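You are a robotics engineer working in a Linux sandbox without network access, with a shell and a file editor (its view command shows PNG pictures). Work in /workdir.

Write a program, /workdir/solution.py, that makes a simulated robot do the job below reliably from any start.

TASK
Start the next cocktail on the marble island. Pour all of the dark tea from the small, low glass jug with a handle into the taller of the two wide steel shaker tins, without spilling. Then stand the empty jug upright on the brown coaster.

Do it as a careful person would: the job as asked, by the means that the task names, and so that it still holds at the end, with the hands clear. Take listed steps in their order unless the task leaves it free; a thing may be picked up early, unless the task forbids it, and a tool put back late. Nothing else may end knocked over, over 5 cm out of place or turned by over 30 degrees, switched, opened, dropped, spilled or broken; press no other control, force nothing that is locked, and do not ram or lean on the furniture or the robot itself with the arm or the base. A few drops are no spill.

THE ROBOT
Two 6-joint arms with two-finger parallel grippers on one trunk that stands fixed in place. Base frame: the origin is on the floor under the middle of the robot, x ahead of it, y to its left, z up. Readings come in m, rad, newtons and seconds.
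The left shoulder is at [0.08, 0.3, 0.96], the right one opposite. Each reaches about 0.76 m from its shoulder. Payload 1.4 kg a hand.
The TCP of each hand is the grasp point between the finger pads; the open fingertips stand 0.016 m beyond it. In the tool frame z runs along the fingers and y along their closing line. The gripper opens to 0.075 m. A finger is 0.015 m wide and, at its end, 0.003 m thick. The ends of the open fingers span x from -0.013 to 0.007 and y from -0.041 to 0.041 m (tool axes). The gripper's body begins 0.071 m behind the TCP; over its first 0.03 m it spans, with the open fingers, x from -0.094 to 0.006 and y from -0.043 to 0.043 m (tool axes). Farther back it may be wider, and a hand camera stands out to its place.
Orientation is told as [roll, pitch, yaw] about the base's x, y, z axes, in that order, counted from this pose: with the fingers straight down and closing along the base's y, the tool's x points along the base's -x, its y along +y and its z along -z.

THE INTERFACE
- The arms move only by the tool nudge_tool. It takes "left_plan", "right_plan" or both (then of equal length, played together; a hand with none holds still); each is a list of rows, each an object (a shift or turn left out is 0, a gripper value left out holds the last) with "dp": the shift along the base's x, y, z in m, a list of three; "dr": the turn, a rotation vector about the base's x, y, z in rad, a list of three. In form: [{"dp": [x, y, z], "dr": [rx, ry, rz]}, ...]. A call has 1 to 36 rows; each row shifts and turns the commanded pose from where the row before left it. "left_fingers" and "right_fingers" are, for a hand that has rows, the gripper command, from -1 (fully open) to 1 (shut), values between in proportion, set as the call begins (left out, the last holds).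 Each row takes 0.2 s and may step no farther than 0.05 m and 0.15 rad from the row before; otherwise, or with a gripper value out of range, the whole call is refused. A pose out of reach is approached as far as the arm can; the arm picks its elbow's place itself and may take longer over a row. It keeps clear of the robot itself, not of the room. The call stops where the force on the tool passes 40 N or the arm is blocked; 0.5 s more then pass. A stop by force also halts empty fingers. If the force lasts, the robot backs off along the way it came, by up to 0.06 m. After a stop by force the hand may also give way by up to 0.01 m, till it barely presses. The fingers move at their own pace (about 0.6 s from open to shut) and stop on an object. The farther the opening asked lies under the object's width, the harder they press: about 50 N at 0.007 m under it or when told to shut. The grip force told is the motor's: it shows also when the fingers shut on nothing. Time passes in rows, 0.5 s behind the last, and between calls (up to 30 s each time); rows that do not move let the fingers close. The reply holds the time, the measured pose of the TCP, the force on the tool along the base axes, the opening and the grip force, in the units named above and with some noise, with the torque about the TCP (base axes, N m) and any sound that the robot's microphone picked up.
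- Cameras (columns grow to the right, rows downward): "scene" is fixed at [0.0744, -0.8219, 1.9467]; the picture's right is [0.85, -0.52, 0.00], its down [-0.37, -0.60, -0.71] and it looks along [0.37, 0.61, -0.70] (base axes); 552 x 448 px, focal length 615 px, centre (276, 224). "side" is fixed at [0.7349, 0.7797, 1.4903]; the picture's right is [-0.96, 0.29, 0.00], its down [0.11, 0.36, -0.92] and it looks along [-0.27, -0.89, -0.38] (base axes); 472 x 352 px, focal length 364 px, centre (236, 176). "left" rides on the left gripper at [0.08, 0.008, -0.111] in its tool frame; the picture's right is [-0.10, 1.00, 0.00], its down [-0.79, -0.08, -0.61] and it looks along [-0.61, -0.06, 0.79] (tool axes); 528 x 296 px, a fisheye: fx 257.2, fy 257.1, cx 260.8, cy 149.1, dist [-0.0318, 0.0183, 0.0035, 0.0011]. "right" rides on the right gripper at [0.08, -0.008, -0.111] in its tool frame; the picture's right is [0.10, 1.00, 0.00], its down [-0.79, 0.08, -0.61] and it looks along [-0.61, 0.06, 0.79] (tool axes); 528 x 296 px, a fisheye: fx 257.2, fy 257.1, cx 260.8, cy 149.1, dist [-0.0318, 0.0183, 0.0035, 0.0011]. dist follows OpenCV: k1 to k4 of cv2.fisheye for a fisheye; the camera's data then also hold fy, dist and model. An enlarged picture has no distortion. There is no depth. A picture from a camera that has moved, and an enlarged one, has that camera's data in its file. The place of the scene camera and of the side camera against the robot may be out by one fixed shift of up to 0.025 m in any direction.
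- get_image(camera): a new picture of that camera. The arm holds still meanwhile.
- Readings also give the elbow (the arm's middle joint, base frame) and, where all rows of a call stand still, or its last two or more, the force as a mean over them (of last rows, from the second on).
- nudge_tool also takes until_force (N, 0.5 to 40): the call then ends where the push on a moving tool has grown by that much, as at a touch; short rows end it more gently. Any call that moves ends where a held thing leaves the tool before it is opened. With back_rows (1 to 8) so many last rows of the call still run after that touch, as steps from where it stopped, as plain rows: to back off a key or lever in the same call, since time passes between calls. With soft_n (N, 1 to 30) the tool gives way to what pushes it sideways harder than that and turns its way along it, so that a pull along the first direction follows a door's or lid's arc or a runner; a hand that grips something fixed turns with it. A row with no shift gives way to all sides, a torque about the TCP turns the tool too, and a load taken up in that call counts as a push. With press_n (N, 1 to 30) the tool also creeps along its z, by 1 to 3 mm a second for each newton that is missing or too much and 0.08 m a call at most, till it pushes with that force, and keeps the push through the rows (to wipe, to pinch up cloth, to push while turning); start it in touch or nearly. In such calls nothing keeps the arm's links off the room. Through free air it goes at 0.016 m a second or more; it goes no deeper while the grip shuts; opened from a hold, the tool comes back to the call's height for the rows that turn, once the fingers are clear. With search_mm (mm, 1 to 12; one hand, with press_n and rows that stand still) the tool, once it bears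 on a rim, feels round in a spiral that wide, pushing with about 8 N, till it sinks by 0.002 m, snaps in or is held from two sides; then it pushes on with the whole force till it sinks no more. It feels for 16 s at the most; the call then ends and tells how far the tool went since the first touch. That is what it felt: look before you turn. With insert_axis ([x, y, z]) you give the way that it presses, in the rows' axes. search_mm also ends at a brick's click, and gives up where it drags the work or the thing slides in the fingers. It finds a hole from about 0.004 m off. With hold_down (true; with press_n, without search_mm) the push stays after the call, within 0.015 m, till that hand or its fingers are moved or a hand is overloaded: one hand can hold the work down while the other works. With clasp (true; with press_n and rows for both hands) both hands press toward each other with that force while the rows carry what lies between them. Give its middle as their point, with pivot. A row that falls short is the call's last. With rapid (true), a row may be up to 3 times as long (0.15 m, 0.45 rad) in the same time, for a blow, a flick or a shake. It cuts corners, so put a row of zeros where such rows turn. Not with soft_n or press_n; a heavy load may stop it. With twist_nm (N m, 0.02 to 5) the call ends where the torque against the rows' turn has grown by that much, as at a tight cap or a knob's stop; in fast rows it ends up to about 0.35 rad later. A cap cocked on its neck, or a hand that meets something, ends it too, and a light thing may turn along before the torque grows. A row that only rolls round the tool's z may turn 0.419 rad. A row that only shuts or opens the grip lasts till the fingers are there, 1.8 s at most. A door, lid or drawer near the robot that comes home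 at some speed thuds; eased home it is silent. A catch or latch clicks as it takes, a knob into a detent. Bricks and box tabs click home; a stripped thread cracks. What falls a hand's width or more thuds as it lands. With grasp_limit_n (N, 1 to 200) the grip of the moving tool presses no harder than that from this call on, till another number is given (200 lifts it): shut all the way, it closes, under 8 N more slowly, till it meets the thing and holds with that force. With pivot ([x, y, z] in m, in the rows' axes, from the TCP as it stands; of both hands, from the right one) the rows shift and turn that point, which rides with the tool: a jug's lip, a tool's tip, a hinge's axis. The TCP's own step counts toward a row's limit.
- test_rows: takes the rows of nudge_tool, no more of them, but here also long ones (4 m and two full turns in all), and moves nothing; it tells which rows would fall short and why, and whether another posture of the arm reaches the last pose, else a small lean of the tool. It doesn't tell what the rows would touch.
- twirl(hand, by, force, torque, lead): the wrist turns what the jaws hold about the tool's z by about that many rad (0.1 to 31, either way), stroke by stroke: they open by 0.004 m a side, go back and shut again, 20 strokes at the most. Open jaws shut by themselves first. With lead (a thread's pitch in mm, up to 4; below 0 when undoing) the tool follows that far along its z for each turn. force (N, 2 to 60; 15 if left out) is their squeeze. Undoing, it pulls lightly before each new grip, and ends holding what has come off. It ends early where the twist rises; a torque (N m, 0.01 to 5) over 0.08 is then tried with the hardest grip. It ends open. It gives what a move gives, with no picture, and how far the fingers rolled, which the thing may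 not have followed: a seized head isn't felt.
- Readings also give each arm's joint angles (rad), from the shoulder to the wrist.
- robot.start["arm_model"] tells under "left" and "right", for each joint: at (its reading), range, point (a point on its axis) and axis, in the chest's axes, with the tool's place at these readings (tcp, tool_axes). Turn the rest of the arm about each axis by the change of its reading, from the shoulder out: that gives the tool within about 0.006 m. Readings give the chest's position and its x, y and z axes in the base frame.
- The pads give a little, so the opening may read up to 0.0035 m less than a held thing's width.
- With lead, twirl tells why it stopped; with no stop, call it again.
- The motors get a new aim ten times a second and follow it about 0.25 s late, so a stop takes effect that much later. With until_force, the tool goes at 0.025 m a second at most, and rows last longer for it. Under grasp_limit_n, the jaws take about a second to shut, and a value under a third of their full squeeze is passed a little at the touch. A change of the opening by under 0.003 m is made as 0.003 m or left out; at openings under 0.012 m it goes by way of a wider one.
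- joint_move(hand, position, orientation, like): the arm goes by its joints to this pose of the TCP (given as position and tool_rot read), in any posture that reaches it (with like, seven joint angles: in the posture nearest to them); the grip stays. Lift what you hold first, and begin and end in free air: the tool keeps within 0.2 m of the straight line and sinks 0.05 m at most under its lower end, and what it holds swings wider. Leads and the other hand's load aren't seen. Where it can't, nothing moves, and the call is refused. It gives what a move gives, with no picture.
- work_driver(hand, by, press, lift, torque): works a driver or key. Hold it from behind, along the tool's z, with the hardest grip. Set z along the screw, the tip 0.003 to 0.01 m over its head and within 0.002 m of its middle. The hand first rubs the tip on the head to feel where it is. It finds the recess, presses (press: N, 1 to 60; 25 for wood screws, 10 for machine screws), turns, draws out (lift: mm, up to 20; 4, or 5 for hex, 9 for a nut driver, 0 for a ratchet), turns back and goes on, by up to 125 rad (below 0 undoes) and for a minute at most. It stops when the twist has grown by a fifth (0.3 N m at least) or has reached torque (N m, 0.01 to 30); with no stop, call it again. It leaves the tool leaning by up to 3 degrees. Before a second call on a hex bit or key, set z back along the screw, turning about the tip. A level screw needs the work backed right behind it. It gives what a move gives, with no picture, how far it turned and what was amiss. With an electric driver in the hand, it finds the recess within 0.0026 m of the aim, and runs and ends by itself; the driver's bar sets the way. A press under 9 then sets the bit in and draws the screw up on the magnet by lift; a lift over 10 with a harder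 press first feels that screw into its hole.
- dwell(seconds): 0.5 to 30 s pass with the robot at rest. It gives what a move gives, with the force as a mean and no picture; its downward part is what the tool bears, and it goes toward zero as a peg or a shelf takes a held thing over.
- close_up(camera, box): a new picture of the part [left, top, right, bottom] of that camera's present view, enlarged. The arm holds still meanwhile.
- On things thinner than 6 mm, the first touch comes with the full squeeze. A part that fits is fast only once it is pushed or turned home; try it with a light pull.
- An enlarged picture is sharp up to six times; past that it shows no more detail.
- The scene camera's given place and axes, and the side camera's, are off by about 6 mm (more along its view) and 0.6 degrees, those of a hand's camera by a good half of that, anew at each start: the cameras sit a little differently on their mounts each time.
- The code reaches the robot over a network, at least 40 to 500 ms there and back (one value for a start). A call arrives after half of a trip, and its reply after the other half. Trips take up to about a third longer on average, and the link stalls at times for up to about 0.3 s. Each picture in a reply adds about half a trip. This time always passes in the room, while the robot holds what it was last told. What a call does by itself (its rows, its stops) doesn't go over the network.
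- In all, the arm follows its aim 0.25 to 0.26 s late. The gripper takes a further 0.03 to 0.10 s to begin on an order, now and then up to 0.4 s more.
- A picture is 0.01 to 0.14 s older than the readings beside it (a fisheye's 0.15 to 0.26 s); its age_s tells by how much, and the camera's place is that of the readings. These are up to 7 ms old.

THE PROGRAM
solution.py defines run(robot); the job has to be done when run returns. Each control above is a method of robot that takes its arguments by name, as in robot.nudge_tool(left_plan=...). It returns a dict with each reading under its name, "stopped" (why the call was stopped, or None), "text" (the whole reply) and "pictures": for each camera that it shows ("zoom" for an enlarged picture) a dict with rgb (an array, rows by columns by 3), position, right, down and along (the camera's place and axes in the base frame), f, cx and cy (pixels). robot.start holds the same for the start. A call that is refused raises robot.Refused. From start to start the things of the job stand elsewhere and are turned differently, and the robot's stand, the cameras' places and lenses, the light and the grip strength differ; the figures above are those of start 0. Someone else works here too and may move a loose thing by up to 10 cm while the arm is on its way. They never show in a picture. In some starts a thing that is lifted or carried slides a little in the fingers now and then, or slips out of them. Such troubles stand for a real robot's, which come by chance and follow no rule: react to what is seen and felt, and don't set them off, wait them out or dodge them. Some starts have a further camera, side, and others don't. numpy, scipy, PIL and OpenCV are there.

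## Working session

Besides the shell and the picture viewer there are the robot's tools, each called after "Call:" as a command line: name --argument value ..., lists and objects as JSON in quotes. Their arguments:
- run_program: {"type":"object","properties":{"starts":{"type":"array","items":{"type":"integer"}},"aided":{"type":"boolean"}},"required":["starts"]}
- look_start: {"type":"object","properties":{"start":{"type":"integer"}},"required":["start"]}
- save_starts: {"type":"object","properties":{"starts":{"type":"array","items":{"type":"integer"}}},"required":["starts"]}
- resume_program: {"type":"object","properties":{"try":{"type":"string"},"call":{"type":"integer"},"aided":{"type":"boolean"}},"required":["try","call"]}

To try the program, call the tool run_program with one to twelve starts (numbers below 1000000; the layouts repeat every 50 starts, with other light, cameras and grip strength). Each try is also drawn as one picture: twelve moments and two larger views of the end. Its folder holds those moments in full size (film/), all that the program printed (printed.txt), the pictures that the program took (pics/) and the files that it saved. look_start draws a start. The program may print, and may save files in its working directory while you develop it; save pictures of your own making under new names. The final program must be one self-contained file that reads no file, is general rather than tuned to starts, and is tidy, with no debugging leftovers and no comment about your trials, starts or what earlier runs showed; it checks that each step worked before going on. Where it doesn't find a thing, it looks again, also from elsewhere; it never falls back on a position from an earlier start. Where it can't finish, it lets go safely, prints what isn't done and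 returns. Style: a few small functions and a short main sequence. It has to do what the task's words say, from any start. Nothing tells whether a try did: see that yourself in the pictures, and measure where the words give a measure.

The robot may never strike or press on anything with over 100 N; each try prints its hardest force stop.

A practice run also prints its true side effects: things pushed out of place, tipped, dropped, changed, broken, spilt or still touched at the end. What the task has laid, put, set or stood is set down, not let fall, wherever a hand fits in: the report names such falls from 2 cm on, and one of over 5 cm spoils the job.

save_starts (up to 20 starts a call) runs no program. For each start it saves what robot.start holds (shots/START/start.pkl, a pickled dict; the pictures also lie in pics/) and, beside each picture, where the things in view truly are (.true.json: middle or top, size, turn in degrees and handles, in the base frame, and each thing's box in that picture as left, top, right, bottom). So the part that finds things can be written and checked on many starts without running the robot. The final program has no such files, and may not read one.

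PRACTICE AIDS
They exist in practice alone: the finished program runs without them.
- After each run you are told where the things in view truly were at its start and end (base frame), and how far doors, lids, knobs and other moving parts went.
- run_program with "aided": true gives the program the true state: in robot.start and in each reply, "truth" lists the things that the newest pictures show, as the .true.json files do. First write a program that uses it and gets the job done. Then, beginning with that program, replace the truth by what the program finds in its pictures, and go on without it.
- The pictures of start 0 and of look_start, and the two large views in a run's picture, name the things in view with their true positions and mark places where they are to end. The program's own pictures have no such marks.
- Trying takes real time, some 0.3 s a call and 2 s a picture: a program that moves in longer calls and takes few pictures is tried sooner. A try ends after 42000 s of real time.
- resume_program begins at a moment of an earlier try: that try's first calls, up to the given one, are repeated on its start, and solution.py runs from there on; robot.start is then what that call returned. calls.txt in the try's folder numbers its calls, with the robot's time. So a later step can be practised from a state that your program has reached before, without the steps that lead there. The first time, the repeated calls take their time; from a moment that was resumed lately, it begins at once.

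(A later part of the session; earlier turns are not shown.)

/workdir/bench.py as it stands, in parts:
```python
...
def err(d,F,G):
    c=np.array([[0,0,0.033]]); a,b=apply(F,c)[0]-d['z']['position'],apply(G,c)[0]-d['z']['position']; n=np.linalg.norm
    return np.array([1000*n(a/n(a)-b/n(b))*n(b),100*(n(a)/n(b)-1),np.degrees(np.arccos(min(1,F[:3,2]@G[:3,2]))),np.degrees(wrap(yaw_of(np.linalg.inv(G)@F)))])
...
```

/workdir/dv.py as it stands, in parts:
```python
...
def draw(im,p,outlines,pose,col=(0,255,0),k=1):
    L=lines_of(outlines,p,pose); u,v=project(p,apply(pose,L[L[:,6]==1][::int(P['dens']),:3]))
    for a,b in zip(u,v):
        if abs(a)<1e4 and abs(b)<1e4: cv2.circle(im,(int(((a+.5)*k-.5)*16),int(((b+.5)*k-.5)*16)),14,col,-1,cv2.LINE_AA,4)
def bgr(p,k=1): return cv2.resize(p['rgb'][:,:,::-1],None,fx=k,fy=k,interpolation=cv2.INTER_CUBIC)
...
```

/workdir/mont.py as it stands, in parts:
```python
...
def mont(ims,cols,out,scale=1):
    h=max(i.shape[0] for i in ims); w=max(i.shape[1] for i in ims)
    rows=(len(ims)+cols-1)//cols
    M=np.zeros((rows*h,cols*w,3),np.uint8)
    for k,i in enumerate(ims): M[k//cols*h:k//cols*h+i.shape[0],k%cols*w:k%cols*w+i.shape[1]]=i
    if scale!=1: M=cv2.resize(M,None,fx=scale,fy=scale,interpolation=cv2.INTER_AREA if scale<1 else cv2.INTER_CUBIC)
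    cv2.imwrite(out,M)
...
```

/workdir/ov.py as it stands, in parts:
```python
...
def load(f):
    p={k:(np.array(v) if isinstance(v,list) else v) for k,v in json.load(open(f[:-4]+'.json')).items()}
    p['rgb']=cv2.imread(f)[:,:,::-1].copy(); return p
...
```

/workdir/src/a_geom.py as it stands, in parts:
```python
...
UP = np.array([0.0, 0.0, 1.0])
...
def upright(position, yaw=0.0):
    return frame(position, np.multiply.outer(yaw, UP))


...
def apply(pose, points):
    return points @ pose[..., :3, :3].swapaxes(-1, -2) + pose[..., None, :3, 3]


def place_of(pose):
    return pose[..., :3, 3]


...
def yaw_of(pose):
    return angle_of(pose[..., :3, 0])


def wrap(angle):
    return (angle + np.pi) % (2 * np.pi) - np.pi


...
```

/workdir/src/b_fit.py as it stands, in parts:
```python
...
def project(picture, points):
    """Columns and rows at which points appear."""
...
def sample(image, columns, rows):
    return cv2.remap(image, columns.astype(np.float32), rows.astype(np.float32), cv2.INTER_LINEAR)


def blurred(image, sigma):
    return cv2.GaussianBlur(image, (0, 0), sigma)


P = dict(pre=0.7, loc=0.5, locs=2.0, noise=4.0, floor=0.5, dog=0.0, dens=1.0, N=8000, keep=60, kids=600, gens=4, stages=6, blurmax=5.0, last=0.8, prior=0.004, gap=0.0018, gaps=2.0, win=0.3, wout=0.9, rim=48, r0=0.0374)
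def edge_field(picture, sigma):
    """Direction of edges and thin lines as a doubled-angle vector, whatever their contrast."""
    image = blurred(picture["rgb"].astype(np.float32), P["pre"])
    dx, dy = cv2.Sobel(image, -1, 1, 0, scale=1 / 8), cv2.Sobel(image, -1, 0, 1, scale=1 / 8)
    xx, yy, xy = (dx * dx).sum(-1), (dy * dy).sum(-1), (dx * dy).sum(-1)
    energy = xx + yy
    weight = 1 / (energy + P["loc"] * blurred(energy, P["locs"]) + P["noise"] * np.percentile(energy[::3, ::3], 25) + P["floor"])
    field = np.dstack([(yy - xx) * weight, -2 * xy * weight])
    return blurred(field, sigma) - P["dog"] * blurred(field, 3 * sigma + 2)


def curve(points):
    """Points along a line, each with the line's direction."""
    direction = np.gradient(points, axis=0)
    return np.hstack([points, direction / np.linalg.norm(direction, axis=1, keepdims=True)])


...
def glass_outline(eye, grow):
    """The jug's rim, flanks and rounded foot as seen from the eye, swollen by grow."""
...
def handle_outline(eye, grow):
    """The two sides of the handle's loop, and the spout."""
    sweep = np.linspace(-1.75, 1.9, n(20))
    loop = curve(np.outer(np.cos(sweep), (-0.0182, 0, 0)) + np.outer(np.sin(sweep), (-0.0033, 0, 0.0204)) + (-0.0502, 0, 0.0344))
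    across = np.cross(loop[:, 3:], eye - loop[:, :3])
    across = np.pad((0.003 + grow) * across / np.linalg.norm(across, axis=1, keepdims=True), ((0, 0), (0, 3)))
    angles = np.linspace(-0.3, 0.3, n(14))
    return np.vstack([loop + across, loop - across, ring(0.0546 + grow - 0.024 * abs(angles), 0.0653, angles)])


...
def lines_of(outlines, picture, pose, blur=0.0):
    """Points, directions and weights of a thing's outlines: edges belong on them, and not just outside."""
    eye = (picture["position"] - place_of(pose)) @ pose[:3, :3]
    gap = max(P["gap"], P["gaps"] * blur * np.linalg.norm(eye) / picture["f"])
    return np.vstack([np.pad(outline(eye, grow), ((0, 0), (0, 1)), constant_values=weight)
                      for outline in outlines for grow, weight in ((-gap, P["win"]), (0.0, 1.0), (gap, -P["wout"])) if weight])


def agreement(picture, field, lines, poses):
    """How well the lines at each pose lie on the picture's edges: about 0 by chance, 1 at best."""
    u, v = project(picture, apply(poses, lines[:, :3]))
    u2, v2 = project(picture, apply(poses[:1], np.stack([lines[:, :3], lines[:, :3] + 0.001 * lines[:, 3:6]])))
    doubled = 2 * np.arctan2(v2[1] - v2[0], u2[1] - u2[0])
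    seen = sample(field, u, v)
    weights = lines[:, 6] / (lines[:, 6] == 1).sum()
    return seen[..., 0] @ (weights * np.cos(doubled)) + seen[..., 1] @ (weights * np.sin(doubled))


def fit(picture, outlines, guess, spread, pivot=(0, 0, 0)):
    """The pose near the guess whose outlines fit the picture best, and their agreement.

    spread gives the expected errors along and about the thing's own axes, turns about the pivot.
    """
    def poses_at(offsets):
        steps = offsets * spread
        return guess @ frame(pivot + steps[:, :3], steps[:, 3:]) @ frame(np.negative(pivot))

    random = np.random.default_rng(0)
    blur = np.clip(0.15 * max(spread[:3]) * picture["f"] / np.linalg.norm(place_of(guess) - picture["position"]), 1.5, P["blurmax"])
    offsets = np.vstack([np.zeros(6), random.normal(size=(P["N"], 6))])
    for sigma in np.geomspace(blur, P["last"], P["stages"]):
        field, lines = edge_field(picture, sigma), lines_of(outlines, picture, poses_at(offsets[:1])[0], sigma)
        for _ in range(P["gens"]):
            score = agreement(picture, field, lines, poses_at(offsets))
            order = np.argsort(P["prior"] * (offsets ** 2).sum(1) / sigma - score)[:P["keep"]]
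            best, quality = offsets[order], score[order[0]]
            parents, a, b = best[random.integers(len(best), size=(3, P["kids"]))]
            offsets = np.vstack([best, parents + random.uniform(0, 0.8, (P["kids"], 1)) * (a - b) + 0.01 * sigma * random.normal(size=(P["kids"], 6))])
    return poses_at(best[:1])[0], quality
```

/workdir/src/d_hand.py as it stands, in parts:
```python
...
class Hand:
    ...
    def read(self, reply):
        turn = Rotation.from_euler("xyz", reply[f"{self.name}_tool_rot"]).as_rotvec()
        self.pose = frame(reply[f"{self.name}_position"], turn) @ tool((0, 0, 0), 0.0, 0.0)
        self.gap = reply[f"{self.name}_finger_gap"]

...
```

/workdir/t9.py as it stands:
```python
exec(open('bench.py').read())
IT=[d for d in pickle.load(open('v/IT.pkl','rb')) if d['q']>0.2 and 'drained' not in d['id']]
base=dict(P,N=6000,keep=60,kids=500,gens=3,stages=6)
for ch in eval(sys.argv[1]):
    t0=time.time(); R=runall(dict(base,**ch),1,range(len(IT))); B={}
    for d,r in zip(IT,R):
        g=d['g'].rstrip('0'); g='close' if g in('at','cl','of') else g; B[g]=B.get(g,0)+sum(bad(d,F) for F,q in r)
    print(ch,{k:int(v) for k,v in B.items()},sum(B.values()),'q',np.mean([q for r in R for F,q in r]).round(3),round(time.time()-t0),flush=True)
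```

```bash
cd /workdir && sed -i 's/^P = dict(.*/P = dict(pre=0.7, loc=1.0, locs=2.0, noise=4.0, floor=0.5, dog=0.0, dens=1.5, N=8000, keep=80, kids=600, gens=4, stages=6, blurmax=6.0, last=1.0, prior=0.004, gap=0.0018, gaps=1.5, win=0.3, wout=0.9, rim=48, r0=0.0374)/' src/b_fit.py && cat > t10.py <<'EOF'
exec(open('bench.py').read())
IT=pickle.load(open('v/IT.pkl','rb'))
for d in IT:
    if d['g'][:2] in('ne','cl','at'):
        pt=np.array([[-0.059,0,0.044]]) if 'H' in d['id'] else np.array([[0,0,0.05]])
        e=(apply(d['F'],pt)-apply(d['T'],pt))[0]; h=d['z']['along']*[1,1,0]; h/=np.linalg.norm(h)
        print(('\n'+d['id'] if d['g'][:2]=='ne' else '  '+d['g']),(1000*np.array([e@h,e@np.cross(UP,h),e[2]])).round(),end='')
print()
YAWS=np.radians(np.arange(0,360,3.0))
def job(i):
    d=IT[i]; F,q=fit(d['z'],[glass_outline],d['F']@upright((0.003,0.002,0),1.0),d['sp']*[.5,.5,.5,1,1,0],d['pv'])
    out=[]
    for sg in (1.2,2.0):
        f=edge_field(d['z'],sg); poses=F@upright((0,0,0),YAWS-yaw_of(F))
        s=np.array([agreement(d['z'],f,lines_of([handle_outline],d['z'],p,sg),p[None])[0] for p in poses])
        near=abs(wrap(YAWS-yaw_of(d['T'])))<np.radians(12); far=abs(wrap(YAWS-yaw_of(d['T'])))>np.radians(25)
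        out+=[s[near].max(),s[far].max()]
    return d['g'],d['id'],q,out
with Pool(2) as p: R=p.map(job,[i for i,d in enumerate(IT) if d['g'][:2] in('fi','lo','ne')])
for g in ('fi','lo','ne'):
    r=[x for x in R if x[0][:2]==g]; a=np.array([x[3] for x in r])
    print(g,'q',np.sort([x[2] for x in r]).round(2)[[0,1,2,len(r)//2,-1]],'lead',np.sort(a[:,0]-a[:,1]).round(2)[:8],np.sort(a[:,2]-a[:,3]).round(2)[:8],np.median(a,0).round(2),[x[1] for x in r if x[3][0]<x[3][1]+0.02])
EOF
export OMP_NUM_THREADS=1 OPENBLAS_NUM_THREADS=1; python3 t10.py
```

```text
009.1 nearH ri [11. -1.  9.]  cl [12.  2.  5.]  at [9. 2. 3.]
009.2 nearW ri [ 6.  6. 10.]  at [ 7.  8. 10.]
009.2 nearW ri [14.  6.  7.]  at [12.  7.  8.]
009.2 nearH ri [16.  3.  7.]  cl [14.  4.  8.]  at [13.  4.  6.]
009.3 nearH ri [10.  5. 26.]  cl [10. 11. 24.]  at [11. 13. 24.]
009.4 nearW le [5. 6. 1.]  at [ 5.  5. -1.]
009.4 nearH ri [17.  2. 15.]  cl [11.  3. 14.]  at [ 9.  4. 12.]
009.4 nearH le [  7.   6. -10.]  cl0 [ 7.  6. -7.]  at0 [ 7. 11. -6.]
009.5 nearW ri [ 3. -2. -8.]  at [ 3.  0. -4.]
009.5 nearH ri [ 4. -5. -8.]  cl [ 7. -3. -9.]  at [  1.  -2. -10.]
009.6 nearH le [11.  0.  9.]  cl [9. 3. 9.]  at [9. 1. 9.]
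009.6 nearH ri [10. -1. 14.]  cl [ 8. -6.  9.]  at [-7. -7. 10.]
fi q [0.14 0.15 0.16 0.25 0.32] lead [-0.04 -0.    0.    0.01  0.02  0.04  0.05  0.06] [-0.05 -0.03 -0.01 -0.    0.02  0.04  0.04  0.05] [0.17 0.08 0.16 0.07] ['009.2 turned si', '009.2 turned si', '009.3 survey si', '009.4 end si', '009.6 turned sc']
lo q [0.28 0.28 0.29 0.31 0.33] lead [-0.06 -0.05 -0.05 -0.03 -0.03  0.02  0.02  0.03] [-0.05 -0.03 -0.03 -0.02  0.    0.02  0.02  0.03] [0.13 0.1  0.12 0.09] ['009.2 look_survey le', '009.2 look_turned ri', '009.4 look_survey le', '009.4 look_empty le', '009.6 look_survey le', '009.6 look_turned ri']
ne q [0.22 0.23 0.23 0.28 0.31] lead [-0.07 -0.06 -0.05 -0.04 -0.04 -0.    0.01  0.02] [-0.07 -0.06 -0.02 -0.02 -0.02 -0.01 -0.    0.01] [0.1  0.11 0.08 0.09] ['009.2 nearW ri', '009.2 nearH ri', '009.4 nearH ri', '009.4 nearH le', '009.5 nearH ri', '009.6 nearH le', '009.6 nearH ri']
```

```bash
cd /workdir && cat > t10.py <<'EOF'
exec(open('bench.py').read())
IT=pickle.load(open('v/IT.pkl','rb'))
YAWS=np.radians(np.arange(0,360,3.0))
def job(i):
    d=IT[i]; F,q=fit(d['z'],[glass_outline],d['F']@upright((0.003,0.002,0),1.0),d['sp']*[.5,.5,.5,1,1,0],d['pv'])
    d['B']=F; return d
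with Pool(2) as p: R=p.map(job,[i for i,d in enumerate(IT) if d['g'][:2] in('fi','lo','ne')])
pickle.dump(R,open('v/Y.pkl','wb'))
ims=[]
for d in R:
    F=d['B']; sg=1.2; f=edge_field(d['z'],sg); poses=F@upright((0,0,0),YAWS-yaw_of(F))
    s=np.array([agreement(d['z'],f,lines_of([handle_outline],d['z'],p,sg),p[None])[0] for p in poses])
    if abs(wrap(YAWS[s.argmax()]-yaw_of(d['T'])))>0.3 and d['q']>0.2 and len(ims)<10:
        p=d['z']; k=1.5 if d['g'][:2]=='lo' else 1.1; im=bgr(p,k); draw(im,p,[handle_outline],poses[s.argmax()],(0,0,255),k); draw(im,p,[handle_outline],F@upright((0,0,0),yaw_of(d['F'])-yaw_of(F)),(0,255,0),k)
        u,v=project(p,place_of(F)+0.033*UP); u,v=int(np.clip(u*k,170,im.shape[1]-170)),int(np.clip(v*k,140,im.shape[0]-140)); im=im[v-140:v+140,u-170:u+170]
        ims.append(im[::-1,::-1] if p['down'][2]>0 else im)
mont(ims,5,'v/a.png')
EOF
export OMP_NUM_THREADS=1 OPENBLAS_NUM_THREADS=1; python3 t10.py
```

```text
(no output)
```

View /workdir/v/a.png

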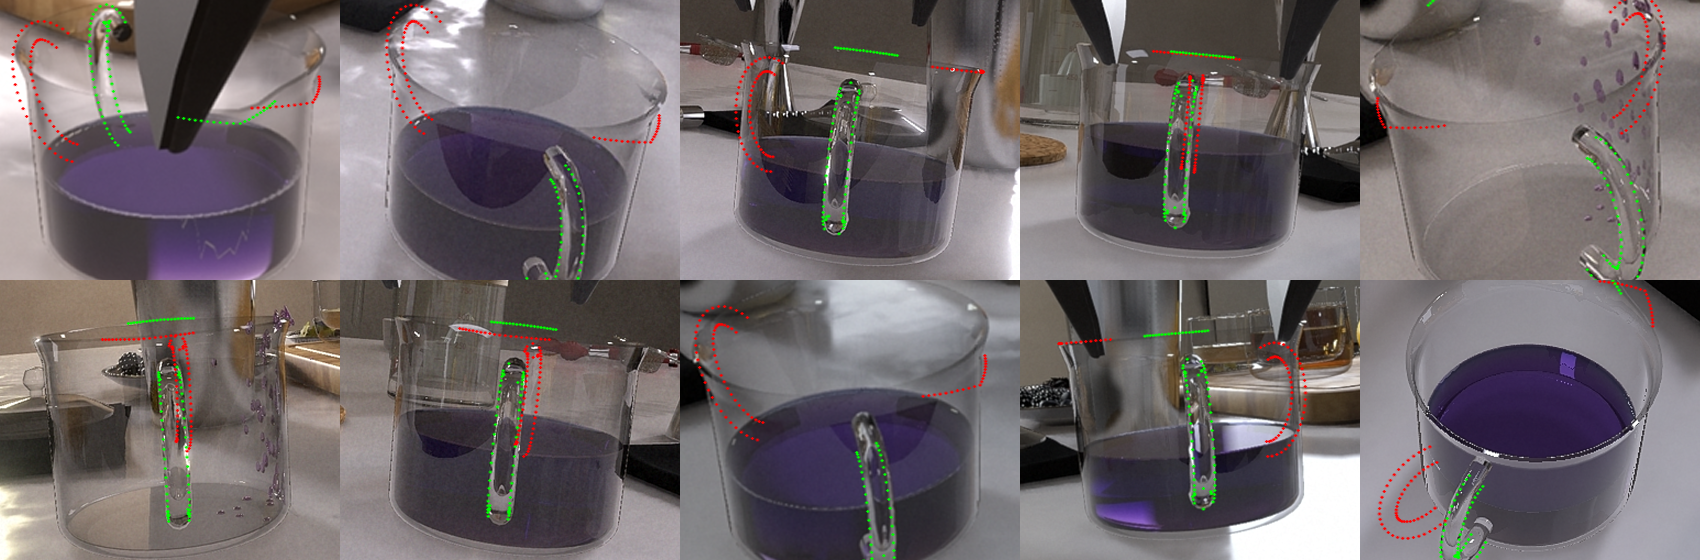

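```bash
cd /workdir && cat > t11.py <<'EOF'
exec(open('bench.py').read())
from scipy.optimize import minimize
R=[d for d in pickle.load(open('v/Y.pkl','rb')) if d['q']>0.2]
YAWS=np.radians(np.arange(0,360,2.0))
GR=(-0.003,-0.0015,0.0,0.001,0.002,0.0035)
def feats(d):
    p,F=d['z'],d['B']; ppm=p['f']/np.linalg.norm(place_of(F)-p['position'])
    f=edge_field(p,1.0); g=blurred(p['rgb'].astype(np.float32),0.7); en=(cv2.Sobel(g,-1,1,0)**2+cv2.Sobel(g,-1,0,1)**2).sum(-1)/64
    en=np.sqrt(en); en=blurred(en/(en+4*np.median(en)+1),1.0)
    eye=(p['position']-place_of(F))@F[:3,:3]
    m=np.ones(f.shape[:2],np.float32); P['dens']=8
    for gr in (-0.003,-0.0015,0):
        u,v=project(p,apply(F,glass_outline(eye,gr)[:,:3]))
        for a,b in zip(u,v): cv2.circle(m,(int(round(a)),int(round(b))),int(0.0012*ppm+1),0,-1)
    P['dens']=1.5; out=[]
    for y in YAWS:
        T=F@upright((0,0,0),y-yaw_of(F)); eye=(p['position']-place_of(T))@T[:3,:3]; row=[]
        for gr in GR:
            L=handle_outline(eye,gr); u,v=project(p,apply(T,np.stack([L[:,:3],L[:,:3]+0.001*L[:,3:6]])))
            du,dv=u[1]-u[0],v[1]-v[0]; ln=np.hypot(du,dv)/(0.001*ppm); a=2*np.arctan2(dv,du)
            s=sample(f,u[:1],v[:1])[0]; ag=s[:,0]*np.cos(a)+s[:,1]*np.sin(a); k=sample(m,u[:1],v[:1])[0]; e=sample(en,u[:1],v[:1])[0]
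            row+=[[(x*ln)[:60].mean(),(x*ln)[60:].mean()] for x in (ag*k,ag*(1-k),(e-0.3)*k)]
        out.append(np.reshape(row,(len(GR),3,2)))
    return np.array(out)
with Pool(2) as p: X=np.array(p.map(feats,R))
pickle.dump(X,open('v/X.pkl','wb'))
Y=np.array([abs(wrap(YAWS-yaw_of(d['F'])))<np.radians(5) for d in R]); FAR_=np.array([abs(wrap(YAWS-yaw_of(d['F'])))>np.radians(20) for d in R])
def train(mask,name):
    Z=X[:,:,mask]
    def cost(w):
        s=Z@w; s=s-s.max(1,keepdims=True); e=np.exp(s); return -np.log((e*Y).sum(1)/e.sum(1)).mean()+2e-5*(w**2).sum()
    r=minimize(cost,np.zeros(Z.shape[2]),method='L-BFGS-B'); s=Z@r.x
    lead=np.where(Y,s,-99).max(1)-np.where(FAR_,s,-99).max(1)
    print(name,round(r.fun,3),r.x.round(),'lead',np.sort(lead).round(1)[:7],np.median(lead).round(1),[R[i]['id'] for i in np.argsort(lead)[:3]])
M=np.zeros(X.shape[2:],bool)
a=M.copy(); a[:,0]=1; train(a,'masked agree')
a=M.copy(); a[:,:2]=1; train(a,'both agree')
a=M.copy(); a[:,2]=1; train(a,'energy')
a=M.copy(); a[:,0]=1; a[:,2]=1; train(a,'agree+energy')
a=M.copy(); a[[1,2,4],0]=1; train(a,'3 layers')
EOF
export OMP_NUM_THREADS=1 OPENBLAS_NUM_THREADS=1; python3 t11.py
```

```text
masked agree 0.217 [ -8.  -2.  27.   3.  40.  22.  17.   3.  -1.   4. -37. -14.] lead [-0.3  0.   0.2  1.3  1.6  2.1  2.2] 9.6 ['009.2 look_survey ri', '009.2 look_survey le', '009.6 look_survey le']
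both agree 0.178 [ -5.  -4.   5.  -3.  21.   3.   7.   2.  41.  14.   9.  -1.  18.   5.   6.  12.   5.   5.   2.   3. -32. -12.  -2.  -9.] lead [-0.1  0.5  1.4  1.4  1.9  2.2  2.9] 9.3 ['009.2 look_survey le', '009.6 look_survey le', '009.2 look_survey ri']
energy 0.138 [ 15.   1.  19.   9.  30.   8.  10.   6. -17.  -2. -28.  -3.] lead [-0.5  2.5  3.3  3.6  4.1  4.2  4.2] 9.6 ['009.2 look_survey ri', '009.6 end sc', '009.4 nearH le']
agree+energy 0.061 [  4.   2.  12.   4.   6.   7.  13.   4.  23.   5.  16.   3.  17.   0.   5.   4.   1.   0.  -9.   4.  -9.  -3. -11.   1.] lead [2.5 3.1 3.5 4.3 5.  5.7 5.7] 13.3 ['009.4 nearH le', '009.2 look_survey ri', '009.4 turned si']
3 layers 0.329 [ 17.   4.  56.  16. -12.  -4.] lead [-2.  -1.4 -1.3 -0.9  0.3  0.8  1.2] 8.2 ['009.2 look_survey ri', '009.5 survey si', '009.6 look_survey le']
```

```bash
cd /workdir && python3 - <<'EOF'
s=open('src/b_fit.py').read()
a=s.index('    weight = 1 / (energy'); b=s.index('def curve(')
s=s[:a]+'''    grain = np.median(energy[::3, ::3]) + 0.1
    weight = 1 / (energy + P["loc"] * blurred(energy, 2.0) + P["noise"] * grain)
    strength = 1 - 1 / (1 + np.sqrt(energy / grain) / P["half"])
    return blurred(np.dstack([(yy - xx) * weight, -2 * xy * weight, P["kappa"] * (strength - strength.mean())]), sigma)


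'''+s[b:]
a=s.index('    u2, v2 = project'); b=s.index('def fit(')
s=s[:a]+'''    ends = project(picture, apply(poses[0], np.stack([lines[:, :3], lines[:, :3] + 0.001 * lines[:, 3:6]])))
    du, dv = np.diff(ends, axis=1)[:, 0]
    length = np.hypot(du, dv) + 1e-6
    wanted = np.stack([(du * du - dv * dv) / length, 2 * du * dv / length, length], 1) * lines[:, 6:]
    return sample(field, u, v).reshape(len(poses), -1) @ wanted.ravel() / (length.max() * (lines[:, 6] == 1).sum())


'''+s[b:]
s=s.replace('(0.003 + grow) * across','(P["hr"] + grow) * across').replace("noise=4.0, floor=0.5, dog=0.0","noise=2.0, half=5.0, kappa=1.0, hr=0.0035").replace("gap=0.0018","gap=0.002")
open('src/b_fit.py','w').write(s)
EOF
cat > t11.py <<'EOF'
exec(open('bench.py').read())
R=[d for d in pickle.load(open('v/Y.pkl','rb')) if d['q']>0.2]
YAWS=np.radians(np.arange(0,360,3.0))
def votes(picture,jug):
    field=edge_field(picture,P['sg']); body=lines_of([glass_outline],picture,jug)
    radius=P['mr']*picture['f']/np.linalg.norm(place_of(jug)-picture['position'])
    for u,v in zip(*project(picture,apply(jug,body[body[:,6]>0,:3]))): cv2.circle(field,(round(u),round(v)),round(radius),(0,0,0),-1)
    poses=jug@upright((0,0,0),YAWS-yaw_of(jug))
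    return np.array([agreement(picture,field,lines_of([handle_outline],picture,p),p[None])[0] for p in poses])
def job(a):
    i,par=a; P.update(par); d=R[i]; s=votes(d['z'],d['B']); e=abs(wrap(YAWS-yaw_of(d['F'])))
    return s[e<0.12].max(),s[e>0.35].max()
base=dict(P,sg=1.0,mr=0.0018)
for ch in eval(sys.argv[1]):
    with Pool(2) as p: A=np.array(p.map(job,[(i,dict(base,**ch)) for i in range(len(R))]))
    lead=(A[:,0]-A[:,1])/np.median(A[:,0]); print(ch,np.median(A,0).round(2),np.sort(lead).round(2)[:8],[R[i]['id'][4:] for i in np.argsort(lead)[:2]])
EOF
export OMP_NUM_THREADS=1 OPENBLAS_NUM_THREADS=1; python3 t11.py "[{},dict(kappa=2),dict(kappa=0.5),dict(win=0.7),dict(gap=0.003),dict(gap=0.003,win=0.7),dict(wout=1.3,win=0.6),dict(half=10),dict(mr=0.0012),dict(sg=1.6),dict(hr=0.003,gap=0.003,win=0.5)]"; python3 t9.py "[{},dict(kappa=0),dict(kappa=2),dict(gap=0.0028),dict(win=0.6,wout=1.2)]"
```

```text
{} [0.29 0.1 ] [-0.15 -0.04 -0.02 -0.01  0.06  0.07  0.11  0.11] ['4 nearH le', '4 nearH ri']
{'kappa': 2} [0.46 0.17] [-0.12 -0.04 -0.    0.01  0.06  0.08  0.09  0.1 ] ['4 nearH le', '4 nearH ri']
{'kappa': 0.5} [0.21 0.07] [-0.18 -0.05 -0.04 -0.04  0.01  0.01  0.04  0.08] ['4 nearH le', '4 nearH ri']
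{'win': 0.7} [0.38 0.15] [-0.09 -0.06  0.04  0.06  0.1   0.11  0.14  0.15] ['4 nearH le', '4 nearH ri']
{'gap': 0.003} [0.3  0.12] [-0.12  0.03  0.03  0.11  0.13  0.14  0.15  0.15] ['4 nearH le', '4 look_empty le']
{'gap': 0.003, 'win': 0.7} [0.41 0.16] [-0.11 -0.1   0.07  0.12  0.13  0.14  0.16  0.16] ['1 nearH ri', '4 nearH le']
{'wout': 1.3, 'win': 0.6} [0.33 0.13] [-0.15 -0.14 -0.08  0.04  0.06  0.07  0.08  0.08] ['4 nearH le', '4 nearH ri']
{'half': 10} [0.27 0.09] [-0.16 -0.03 -0.01 -0.    0.05  0.06  0.12  0.13] ['4 nearH le', '4 nearH ri']
{'mr': 0.0012} [0.31 0.11] [-0.14 -0.12 -0.06 -0.02 -0.01  0.06  0.09  0.11] ['4 nearH le', '2 look_survey le']
{'sg': 1.6} [0.28 0.09] [-0.09 -0.01  0.04  0.05  0.1   0.11  0.13  0.14] ['4 nearH le', '4 nearH ri']
{'hr': 0.003, 'gap': 0.003, 'win': 0.5} [0.38 0.14] [-0.2  -0.    0.06  0.09  0.1   0.11  0.11  0.11] ['4 nearH le', '4 nearH ri']
{} {'fixed': 3, 'look': 1, 'ne': 0, 'close': 3, 'held': 5} 12 q 0.362 31
{'kappa': 0} {'fixed': 1, 'look': 2, 'ne': 0, 'close': 2, 'held': 2} 7 q 0.171 30
{'kappa': 2} {'fixed': 4, 'look': 2, 'ne': 0, 'close': 6, 'held': 6} 18 q 0.556 31
{'gap': 0.0028} {'fixed': 2, 'look': 0, 'ne': 3, 'close': 6, 'held': 8} 19 q 0.375 30
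{'win': 0.6, 'wout': 1.2} {'fixed': 1, 'look': 0, 'ne': 1, 'close': 3, 'held': 4} 9 q 0.433 30
```

```bash
cd /workdir && ls -la . src && cat src/a_geom.py
```

```text
.:
total 184
drwxr-xr-x  8 agent agent  4096 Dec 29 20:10 .
drwxr-xr-x 22 root  root   4096 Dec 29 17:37 ..
-rw-r--r--  1 agent agent  6178 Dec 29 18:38 aided_main.py
-rw-r--r--  1 agent agent  2305 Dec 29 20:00 bench.py
-rw-r--r--  1 agent agent  7818 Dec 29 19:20 collect_main.py
-rw-r--r--  1 agent agent  3412 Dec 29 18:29 dev_head.py
-rw-r--r--  1 agent agent  1258 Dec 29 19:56 dv.py
-rw-r--r--  1 agent agent  1001 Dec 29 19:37 e1.py
-rw-r--r--  1 agent agent  1742 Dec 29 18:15 e2.py
-rw-r--r--  1 agent agent   947 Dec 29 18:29 e3.py
-rw-r--r--  1 agent agent   876 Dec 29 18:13 feas.py
-rw-r--r--  1 agent agent   855 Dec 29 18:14 feas2.py
-rw-r--r--  1 agent agent  1793 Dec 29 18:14 fit0.py
-rw-r--r--  1 agent agent  1915 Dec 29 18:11 kin.py
-rw-r--r--  1 agent agent  1008 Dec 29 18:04 lay.py
-rw-r--r--  1 agent agent   654 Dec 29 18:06 mont.py
-rw-r--r--  1 agent agent  1121 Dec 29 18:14 ov.py
drwxr-xr-x  2 agent agent  4096 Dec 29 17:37 pics
drwxr-xr-x 20 agent agent  4096 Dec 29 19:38 runs
drwxr-xr-x 42 agent agent  4096 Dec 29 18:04 shots
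-rw-r--r--  1 agent agent 29522 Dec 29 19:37 solution.py
drwxr-xr-x  2 agent agent  4096 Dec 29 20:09 src
drwxr-xr-x  3 agent agent  4096 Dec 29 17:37 start0
-rw-r--r--  1 agent agent   759 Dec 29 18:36 t1.py
-rw-r--r--  1 agent agent  1129 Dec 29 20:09 t10.py
-rw-r--r--  1 agent agent  1062 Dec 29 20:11 t11.py
-rw-r--r--  1 agent agent   436 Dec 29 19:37 t2.py
-rw-r--r--  1 agent agent  1889 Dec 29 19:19 t3.py
-rw-r--r--  1 agent agent   477 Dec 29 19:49 t4.py
-rw-r--r--  1 agent agent  1032 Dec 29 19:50 t5.py
-rw-r--r--  1 agent agent  1011 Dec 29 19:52 t6.py
-rw-r--r--  1 agent agent   804 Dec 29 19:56 t7.py
-rw-r--r--  1 agent agent   361 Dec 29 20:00 t8.py
-rw-r--r--  1 agent agent   561 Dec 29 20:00 t9.py
-rw-r--r--  1 agent agent  1285 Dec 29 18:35 tplan.py
drwxr-xr-x  2 agent agent  4096 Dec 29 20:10 v

src:
total 32
drwxr-xr-x 2 agent agent  4096 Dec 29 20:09 .
drwxr-xr-x 8 agent agent  4096 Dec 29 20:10 ..
-rw-r--r-- 1 agent agent 11778 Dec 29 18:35 a_geom.py
-rw-r--r-- 1 agent agent  6861 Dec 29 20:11 b_fit.py
-rw-r--r-- 1 agent agent  3452 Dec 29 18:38 d_hand.py
"""Pour the tea from the glass jug into the tall shaker tin, then stand the jug on the coaster.

The jug is wider than the gripper opens, so it is held by its handle and tipped sideways. If the
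handle does not face the pouring hand, the jug is first turned on the counter. Poses are 4x4
matrices in the base frame; a thing's origin is the middle of its foot, and the jug's x axis points
from the handle to the spout.
"""
from itertools import product

import cv2
import numpy as np
from scipy.spatial.transform import Rotation

UP = np.array([0.0, 0.0, 1.0])
COUNTER_Z = 0.915
JUG_RIM, JUG_WALL, JUG_HEIGHT = 0.046, 0.041, 0.066
TIN_RIM, TIN_HEIGHT = 0.0465, 0.175
COASTER_RADIUS, COASTER_HEIGHT = 0.05, 0.006
SHOULDER = {"left": np.array([0.06, 0.3, 0.96]), "right": np.array([0.06, -0.3, 0.96])}
CLEARANCE = 0.015


class Trouble(Exception):
    """A step did not work and cannot be put right."""


# ---------------------------------------------------------------- poses

def frame(position=(0, 0, 0), rotvec=(0, 0, 0)):
    """Pose (or stack of poses) from a position and a rotation vector."""
    position, rotvec = np.broadcast_arrays(np.asarray(position, float), np.asarray(rotvec, float))
    stack = position.shape[:-1]
    pose = np.zeros(stack + (4, 4))
    pose[..., :3, :3] = Rotation.from_rotvec(rotvec.reshape(-1, 3).copy()).as_matrix().reshape(stack + (3, 3))
    pose[..., :3, 3], pose[..., 3, 3] = position, 1
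    return pose


def level(angle):
    """Horizontal unit vector(s) at this angle from the x axis."""
    return np.stack([np.cos(angle), np.sin(angle), np.zeros_like(angle, float)], -1)


def upright(position, yaw=0.0):
    return frame(position, np.multiply.outer(yaw, UP))


def tool(position, heading, tilt):
    """Hand pose with the fingers raised by tilt from straight down, towards the heading."""
    return upright(position, heading) @ frame(rotvec=(0, np.pi - tilt, 0))


def shifted(pose, by):
    return frame(by) @ pose


def apply(pose, points):
    return points @ pose[..., :3, :3].swapaxes(-1, -2) + pose[..., None, :3, 3]


def place_of(pose):
    return pose[..., :3, 3]


def angle_of(vector):
    return np.arctan2(vector[..., 1], vector[..., 0])


def yaw_of(pose):
    return angle_of(pose[..., :3, 0])


def wrap(angle):
    return (angle + np.pi) % (2 * np.pi) - np.pi


def apart(a, b):
    """Horizontal distance between two poses."""
    return np.linalg.norm((place_of(a) - place_of(b))[..., :2], axis=-1)


def step_between(a, b):
    """Shift and turn (base axes) that lead from pose a to pose b."""
    turn = b[..., :3, :3] @ a[..., :3, :3].swapaxes(-1, -2)
    return place_of(b) - place_of(a), Rotation.from_matrix(turn).as_rotvec()


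def along(waypoints, at):
    """Poses on the straight legs through the waypoints, at these fractional indices."""
    waypoints = np.asarray(waypoints)
    leg = np.minimum(np.asarray(at).astype(int), len(waypoints) - 2)
    shift, turn = step_between(waypoints[leg], waypoints[leg + 1])
    part = (at - leg)[:, None]
    poses = frame(rotvec=part * turn) @ waypoints[leg]
    poses[:, :3, 3] = place_of(waypoints[leg]) + part * shift
    return poses


# ---------------------------------------------------------------- reach and clearance

HANDLE_GRIP = tool((-0.059, 0, 0.044), 0.0, np.radians(60))
HAND_BALLS = np.array([
    [-0.003, 0, 0.0, 0.02], [-0.02, 0, -0.035, 0.035], [-0.02, 0, -0.075, 0.05], [-0.065, 0, -0.07, 0.05],
    [-0.044, 0, -0.125, 0.04], [-0.044, 0, -0.17, 0.05], [0.08, 0, -0.111, 0.018], [0.04, 0, -0.115, 0.012]])
JUG_POINTS = np.concatenate([radius * level(np.linspace(0, 2 * np.pi, 16, endpoint=False)) + height * UP
                             for radius, height in ((JUG_WALL, 0), (JUG_WALL, 0.03), (JUG_RIM, JUG_HEIGHT))])


def wall_grip(angle, side):
    """Pinch on the jug's wall at this angle from the spout, the jug to the right (1) or left (-1)."""
    return tool(JUG_WALL * level(angle) + 0.061 * UP, angle - side * np.pi / 2, np.radians(60))


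def arm_slack(name, poses):
    """Reach to spare in m (0.1 m for each rad to a joint's end), and balls round the forearm."""
    upper, fore, link = 0.264, 0.2522, 0.0737
    wrist = place_of(poses) - 0.044 * poses[..., :3, 0] - 0.167 * poses[..., :3, 2] - SHOULDER[name]
    out = level(angle_of(wrist))
    across = np.cross(UP, out)
    fingers, camera_side = poses[..., :3, 2], poses[..., :3, 0]
    pitch = np.arctan2((fingers * out).sum(-1), fingers[..., 2]) % (2 * np.pi)
    sway = np.arcsin(np.clip((fingers * across).sum(-1), -1, 1))
    forward = (wrist * out).sum(-1) - 0.02 - link * np.sin(pitch)
    height = wrist[..., 2] - link * np.cos(pitch)
    span = np.hypot(forward, height)
    bend = np.arccos(np.clip((span ** 2 - upper ** 2 - fore ** 2) / (2 * upper * fore), -1, 1))
    lean = np.arctan2(forward, height) - np.arctan2(fore * np.sin(bend), upper + fore * np.cos(bend))
    unrolled = np.cos(pitch)[..., None] * out - np.sin(pitch)[..., None] * UP
    roll = np.arccos(np.clip((camera_side * unrolled).sum(-1), -1, 1))
    joints = np.minimum.reduce([1.536 - abs(pitch - lean - bend - 0.24), 1.536 - abs(sway), 2.059 - roll, 2.8 - bend])
    back = np.array([0.0, 0.07, 0.14])
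    forearm = (SHOULDER[name] + (0.02 + forward[..., None] - back * np.sin(lean + bend)[..., None])[..., None] * out[..., None, :]
               + (height[..., None] - back * np.cos(lean + bend)[..., None])[..., None] * UP)
    return np.minimum(upper + fore - span, 0.1 * joints), forearm


def gap_to(posts, points, radii=0.0):
    """Least distance from balls to upright cylinders (x, y, radius, top)."""
    gap = np.full(points.shape[:-2], np.inf)
    for x, y, radius, top in posts:
        beside, above = np.hypot(points[..., 0] - x, points[..., 1] - y) - radius, points[..., 2] - top
        distance = np.hypot(np.maximum(beside, 0), np.maximum(above, 0)) + np.minimum(np.maximum(beside, above), 0)
        gap = np.minimum(gap, (distance - radii).min(-1))
    return gap


def margin(name, poses, posts):
    """How safely the arm takes these poses, in m: below 0 it falls short or comes too near a post."""
    slack, forearm = arm_slack(name, poses)
    gap = np.minimum(gap_to(posts, apply(poses, HAND_BALLS[:, :3]), HAND_BALLS[:, 3]), gap_to(posts, forearm, 0.04))
    return np.minimum(slack - 0.004, gap - CLEARANCE)


def path_margin(name, waypoints, posts, grip=None):
    """The same for a whole path, with the jug in the hand if a grip is given."""
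    poses = along(waypoints, np.linspace(0, len(waypoints) - 1, 10 * len(waypoints))[2:])
    least = margin(name, poses, posts).min()
    if grip is not None:
        least = min(least, gap_to(posts, apply(poses @ np.linalg.inv(grip), JUG_POINTS)).min() - 0.008)
    return least


# ---------------------------------------------------------------- plans

POUR_TILTS = np.radians(np.arange(0, 121, 10.0))
LIP_HEIGHTS = np.array([0.085, 0.083, 0.078, 0.071, 0.062, 0.052, 0.041, 0.032, 0.026, 0.023, 0.023, 0.023, 0.023])


def pour_poses(tin, headings, swings, short, ahead=0.0):
    """Jug poses that tip it to its right with the lip over the tin's middle.

    The heading and the lip's place on the rim (its swing towards the spout) each run from a first
    to a last value; short draws the lip towards the arm while the jug is still high.
    """
    part = np.linspace(0, 1, len(POUR_TILTS))
    heading = headings[0] + part * (headings[1] - headings[0])
    lip_angle = swings[0] + part * (swings[1] - swings[0]) - np.pi / 2
    outward = level(heading + lip_angle)
    inward = -level(angle_of(place_of(tin) - SHOULDER["right"]))
    pulled = short * np.interp(POUR_TILTS, np.radians([0, 25, 60, 90]), [3, 1, 1, 0])
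    lip = place_of(tin) + np.outer(TIN_HEIGHT + LIP_HEIGHTS, UP) + np.outer(pulled, inward) + ahead * outward
    tipped = frame(lip, POUR_TILTS[:, None] * np.cross(UP, outward))
    return tipped @ upright((0, 0, 0), heading) @ frame(-JUG_RIM * level(lip_angle) - JUG_HEIGHT * UP)


def plan_pour(tin, grip, posts):
    """The settings of pour_poses that leave the right arm most to spare, and their margin."""
    radial = angle_of(place_of(tin) - SHOULDER["right"])
    headings = radial + np.radians([-35, -20, -10, 0, 15])
    options = list(product(product(headings, headings), product(np.radians([-35, -20]), np.radians([-15, -5, 5])),
                           (0.0, 0.008, 0.016)))
    margins = margin("right", np.array([pour_poses(tin, *option) for option in options]) @ grip, posts).min(-1)
    strain = np.array([0.4 * short + 0.003 * abs(h[1] - h[0]) - 0.002 * s[0] for h, s, short in options])
    best = np.argmax(np.minimum(margins, 0.015) - strain)
    return options[best], margins[best]


def lifted(name, pose, height=0.025):
    """The pose raised, and drawn in a little since the arm reaches less far higher up."""
    return shifted(pose, height * (UP - 0.5 * level(angle_of(place_of(pose) - SHOULDER[name]))))


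def hold_margin(name, jugs, grip, posts):
    """Margin for holding the jug where it stands and just above."""
    poses = jugs @ grip
    return np.minimum(margin(name, poses, posts), margin(name, lifted(name, poses, 0.04), posts))


def free_spots(jug, tin, coaster):
    """Places near the jug, in the strip between tin and coaster, where it can stand and be turned."""
    x, y, z = place_of(jug)
    nearest = min(x, place_of(coaster)[0] + 0.03)
    spots = upright([(u, y + v, z) for u in np.linspace(nearest, x, 4) for v in np.arange(-0.08, 0.081, 0.02)])
    free = (apart(spots, tin) > 0.15) & (apart(spots, coaster) > 0.115)
    between = (place_of(spots)[:, 1] > place_of(tin)[1]) & (place_of(spots)[:, 1] < place_of(coaster)[1])
    return np.concatenate([place_of(spots[free & between]), [place_of(jug)]])


def plan_turn(jug, spots, posts, taker):
    """The hand, grip and new pose for one move of the jug that turns its handle towards the taker."""
    grips = [HANDLE_GRIP] + [wall_grip(sign * angle, side) for angle in np.radians(np.arange(35, 136, 10.0))
                             for sign in (1, -1) for side in (1, -1)]
    yaws = np.radians(np.arange(-180, 180, 6.0))
    goals = upright(np.repeat(spots, len(yaws), 0), np.tile(yaws, len(spots)))
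    askew = abs(wrap(yaw_of(goals) - angle_of(place_of(goals) - SHOULDER[taker])))
    ready = hold_margin(taker, goals, HANDLE_GRIP, posts)
    worth = np.minimum(ready, 0.03) - 0.1 * np.maximum(askew - 0.2, 0) - 0.05 * apart(goals, jug)
    worth -= 0.002 * abs(wrap(yaw_of(goals) - yaw_of(jug)))
    options = []
    for name, grip in product(SHOULDER, grips):
        at_pick = hold_margin(name, jug, grip, posts)
        if at_pick > 0:
            least = np.minimum(hold_margin(name, goals, grip, posts), at_pick)
            score = np.where(least > 0, worth + np.minimum(least, 0.02) + 0.01 * (grip is HANDLE_GRIP), -np.inf)
            options += [(score[k], name, grip, goals[k]) for k in np.argsort(-score)[:5] if least[k] > 0]
    for _, name, grip, goal in sorted(options, key=lambda option: -option[0]):
        if path_margin(name, [lifted(name, jug @ grip), lifted(name, goal @ grip)], posts, grip) > -0.003:
            return name, grip, goal
    raise Trouble("no hand can get hold of the jug")


def plan_landing(name, coaster, grip, posts):
    """The jug's pose on the coaster that this arm reaches best, and its margin."""
    radial = angle_of(place_of(coaster) - SHOULDER[name])
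    turn, short = np.array(list(product(np.radians(np.arange(-40, 41, 5.0)), (0.0, 0.005)))).T
    jugs = upright(place_of(coaster) + COASTER_HEIGHT * UP - np.outer(short, level(radial)), radial + turn)
    margins = hold_margin(name, jugs, grip, posts)
    best = np.argmax(np.minimum(margins, 0.02) - 0.8 * short - 0.002 * abs(turn))
    return jugs[best], margins[best]
```

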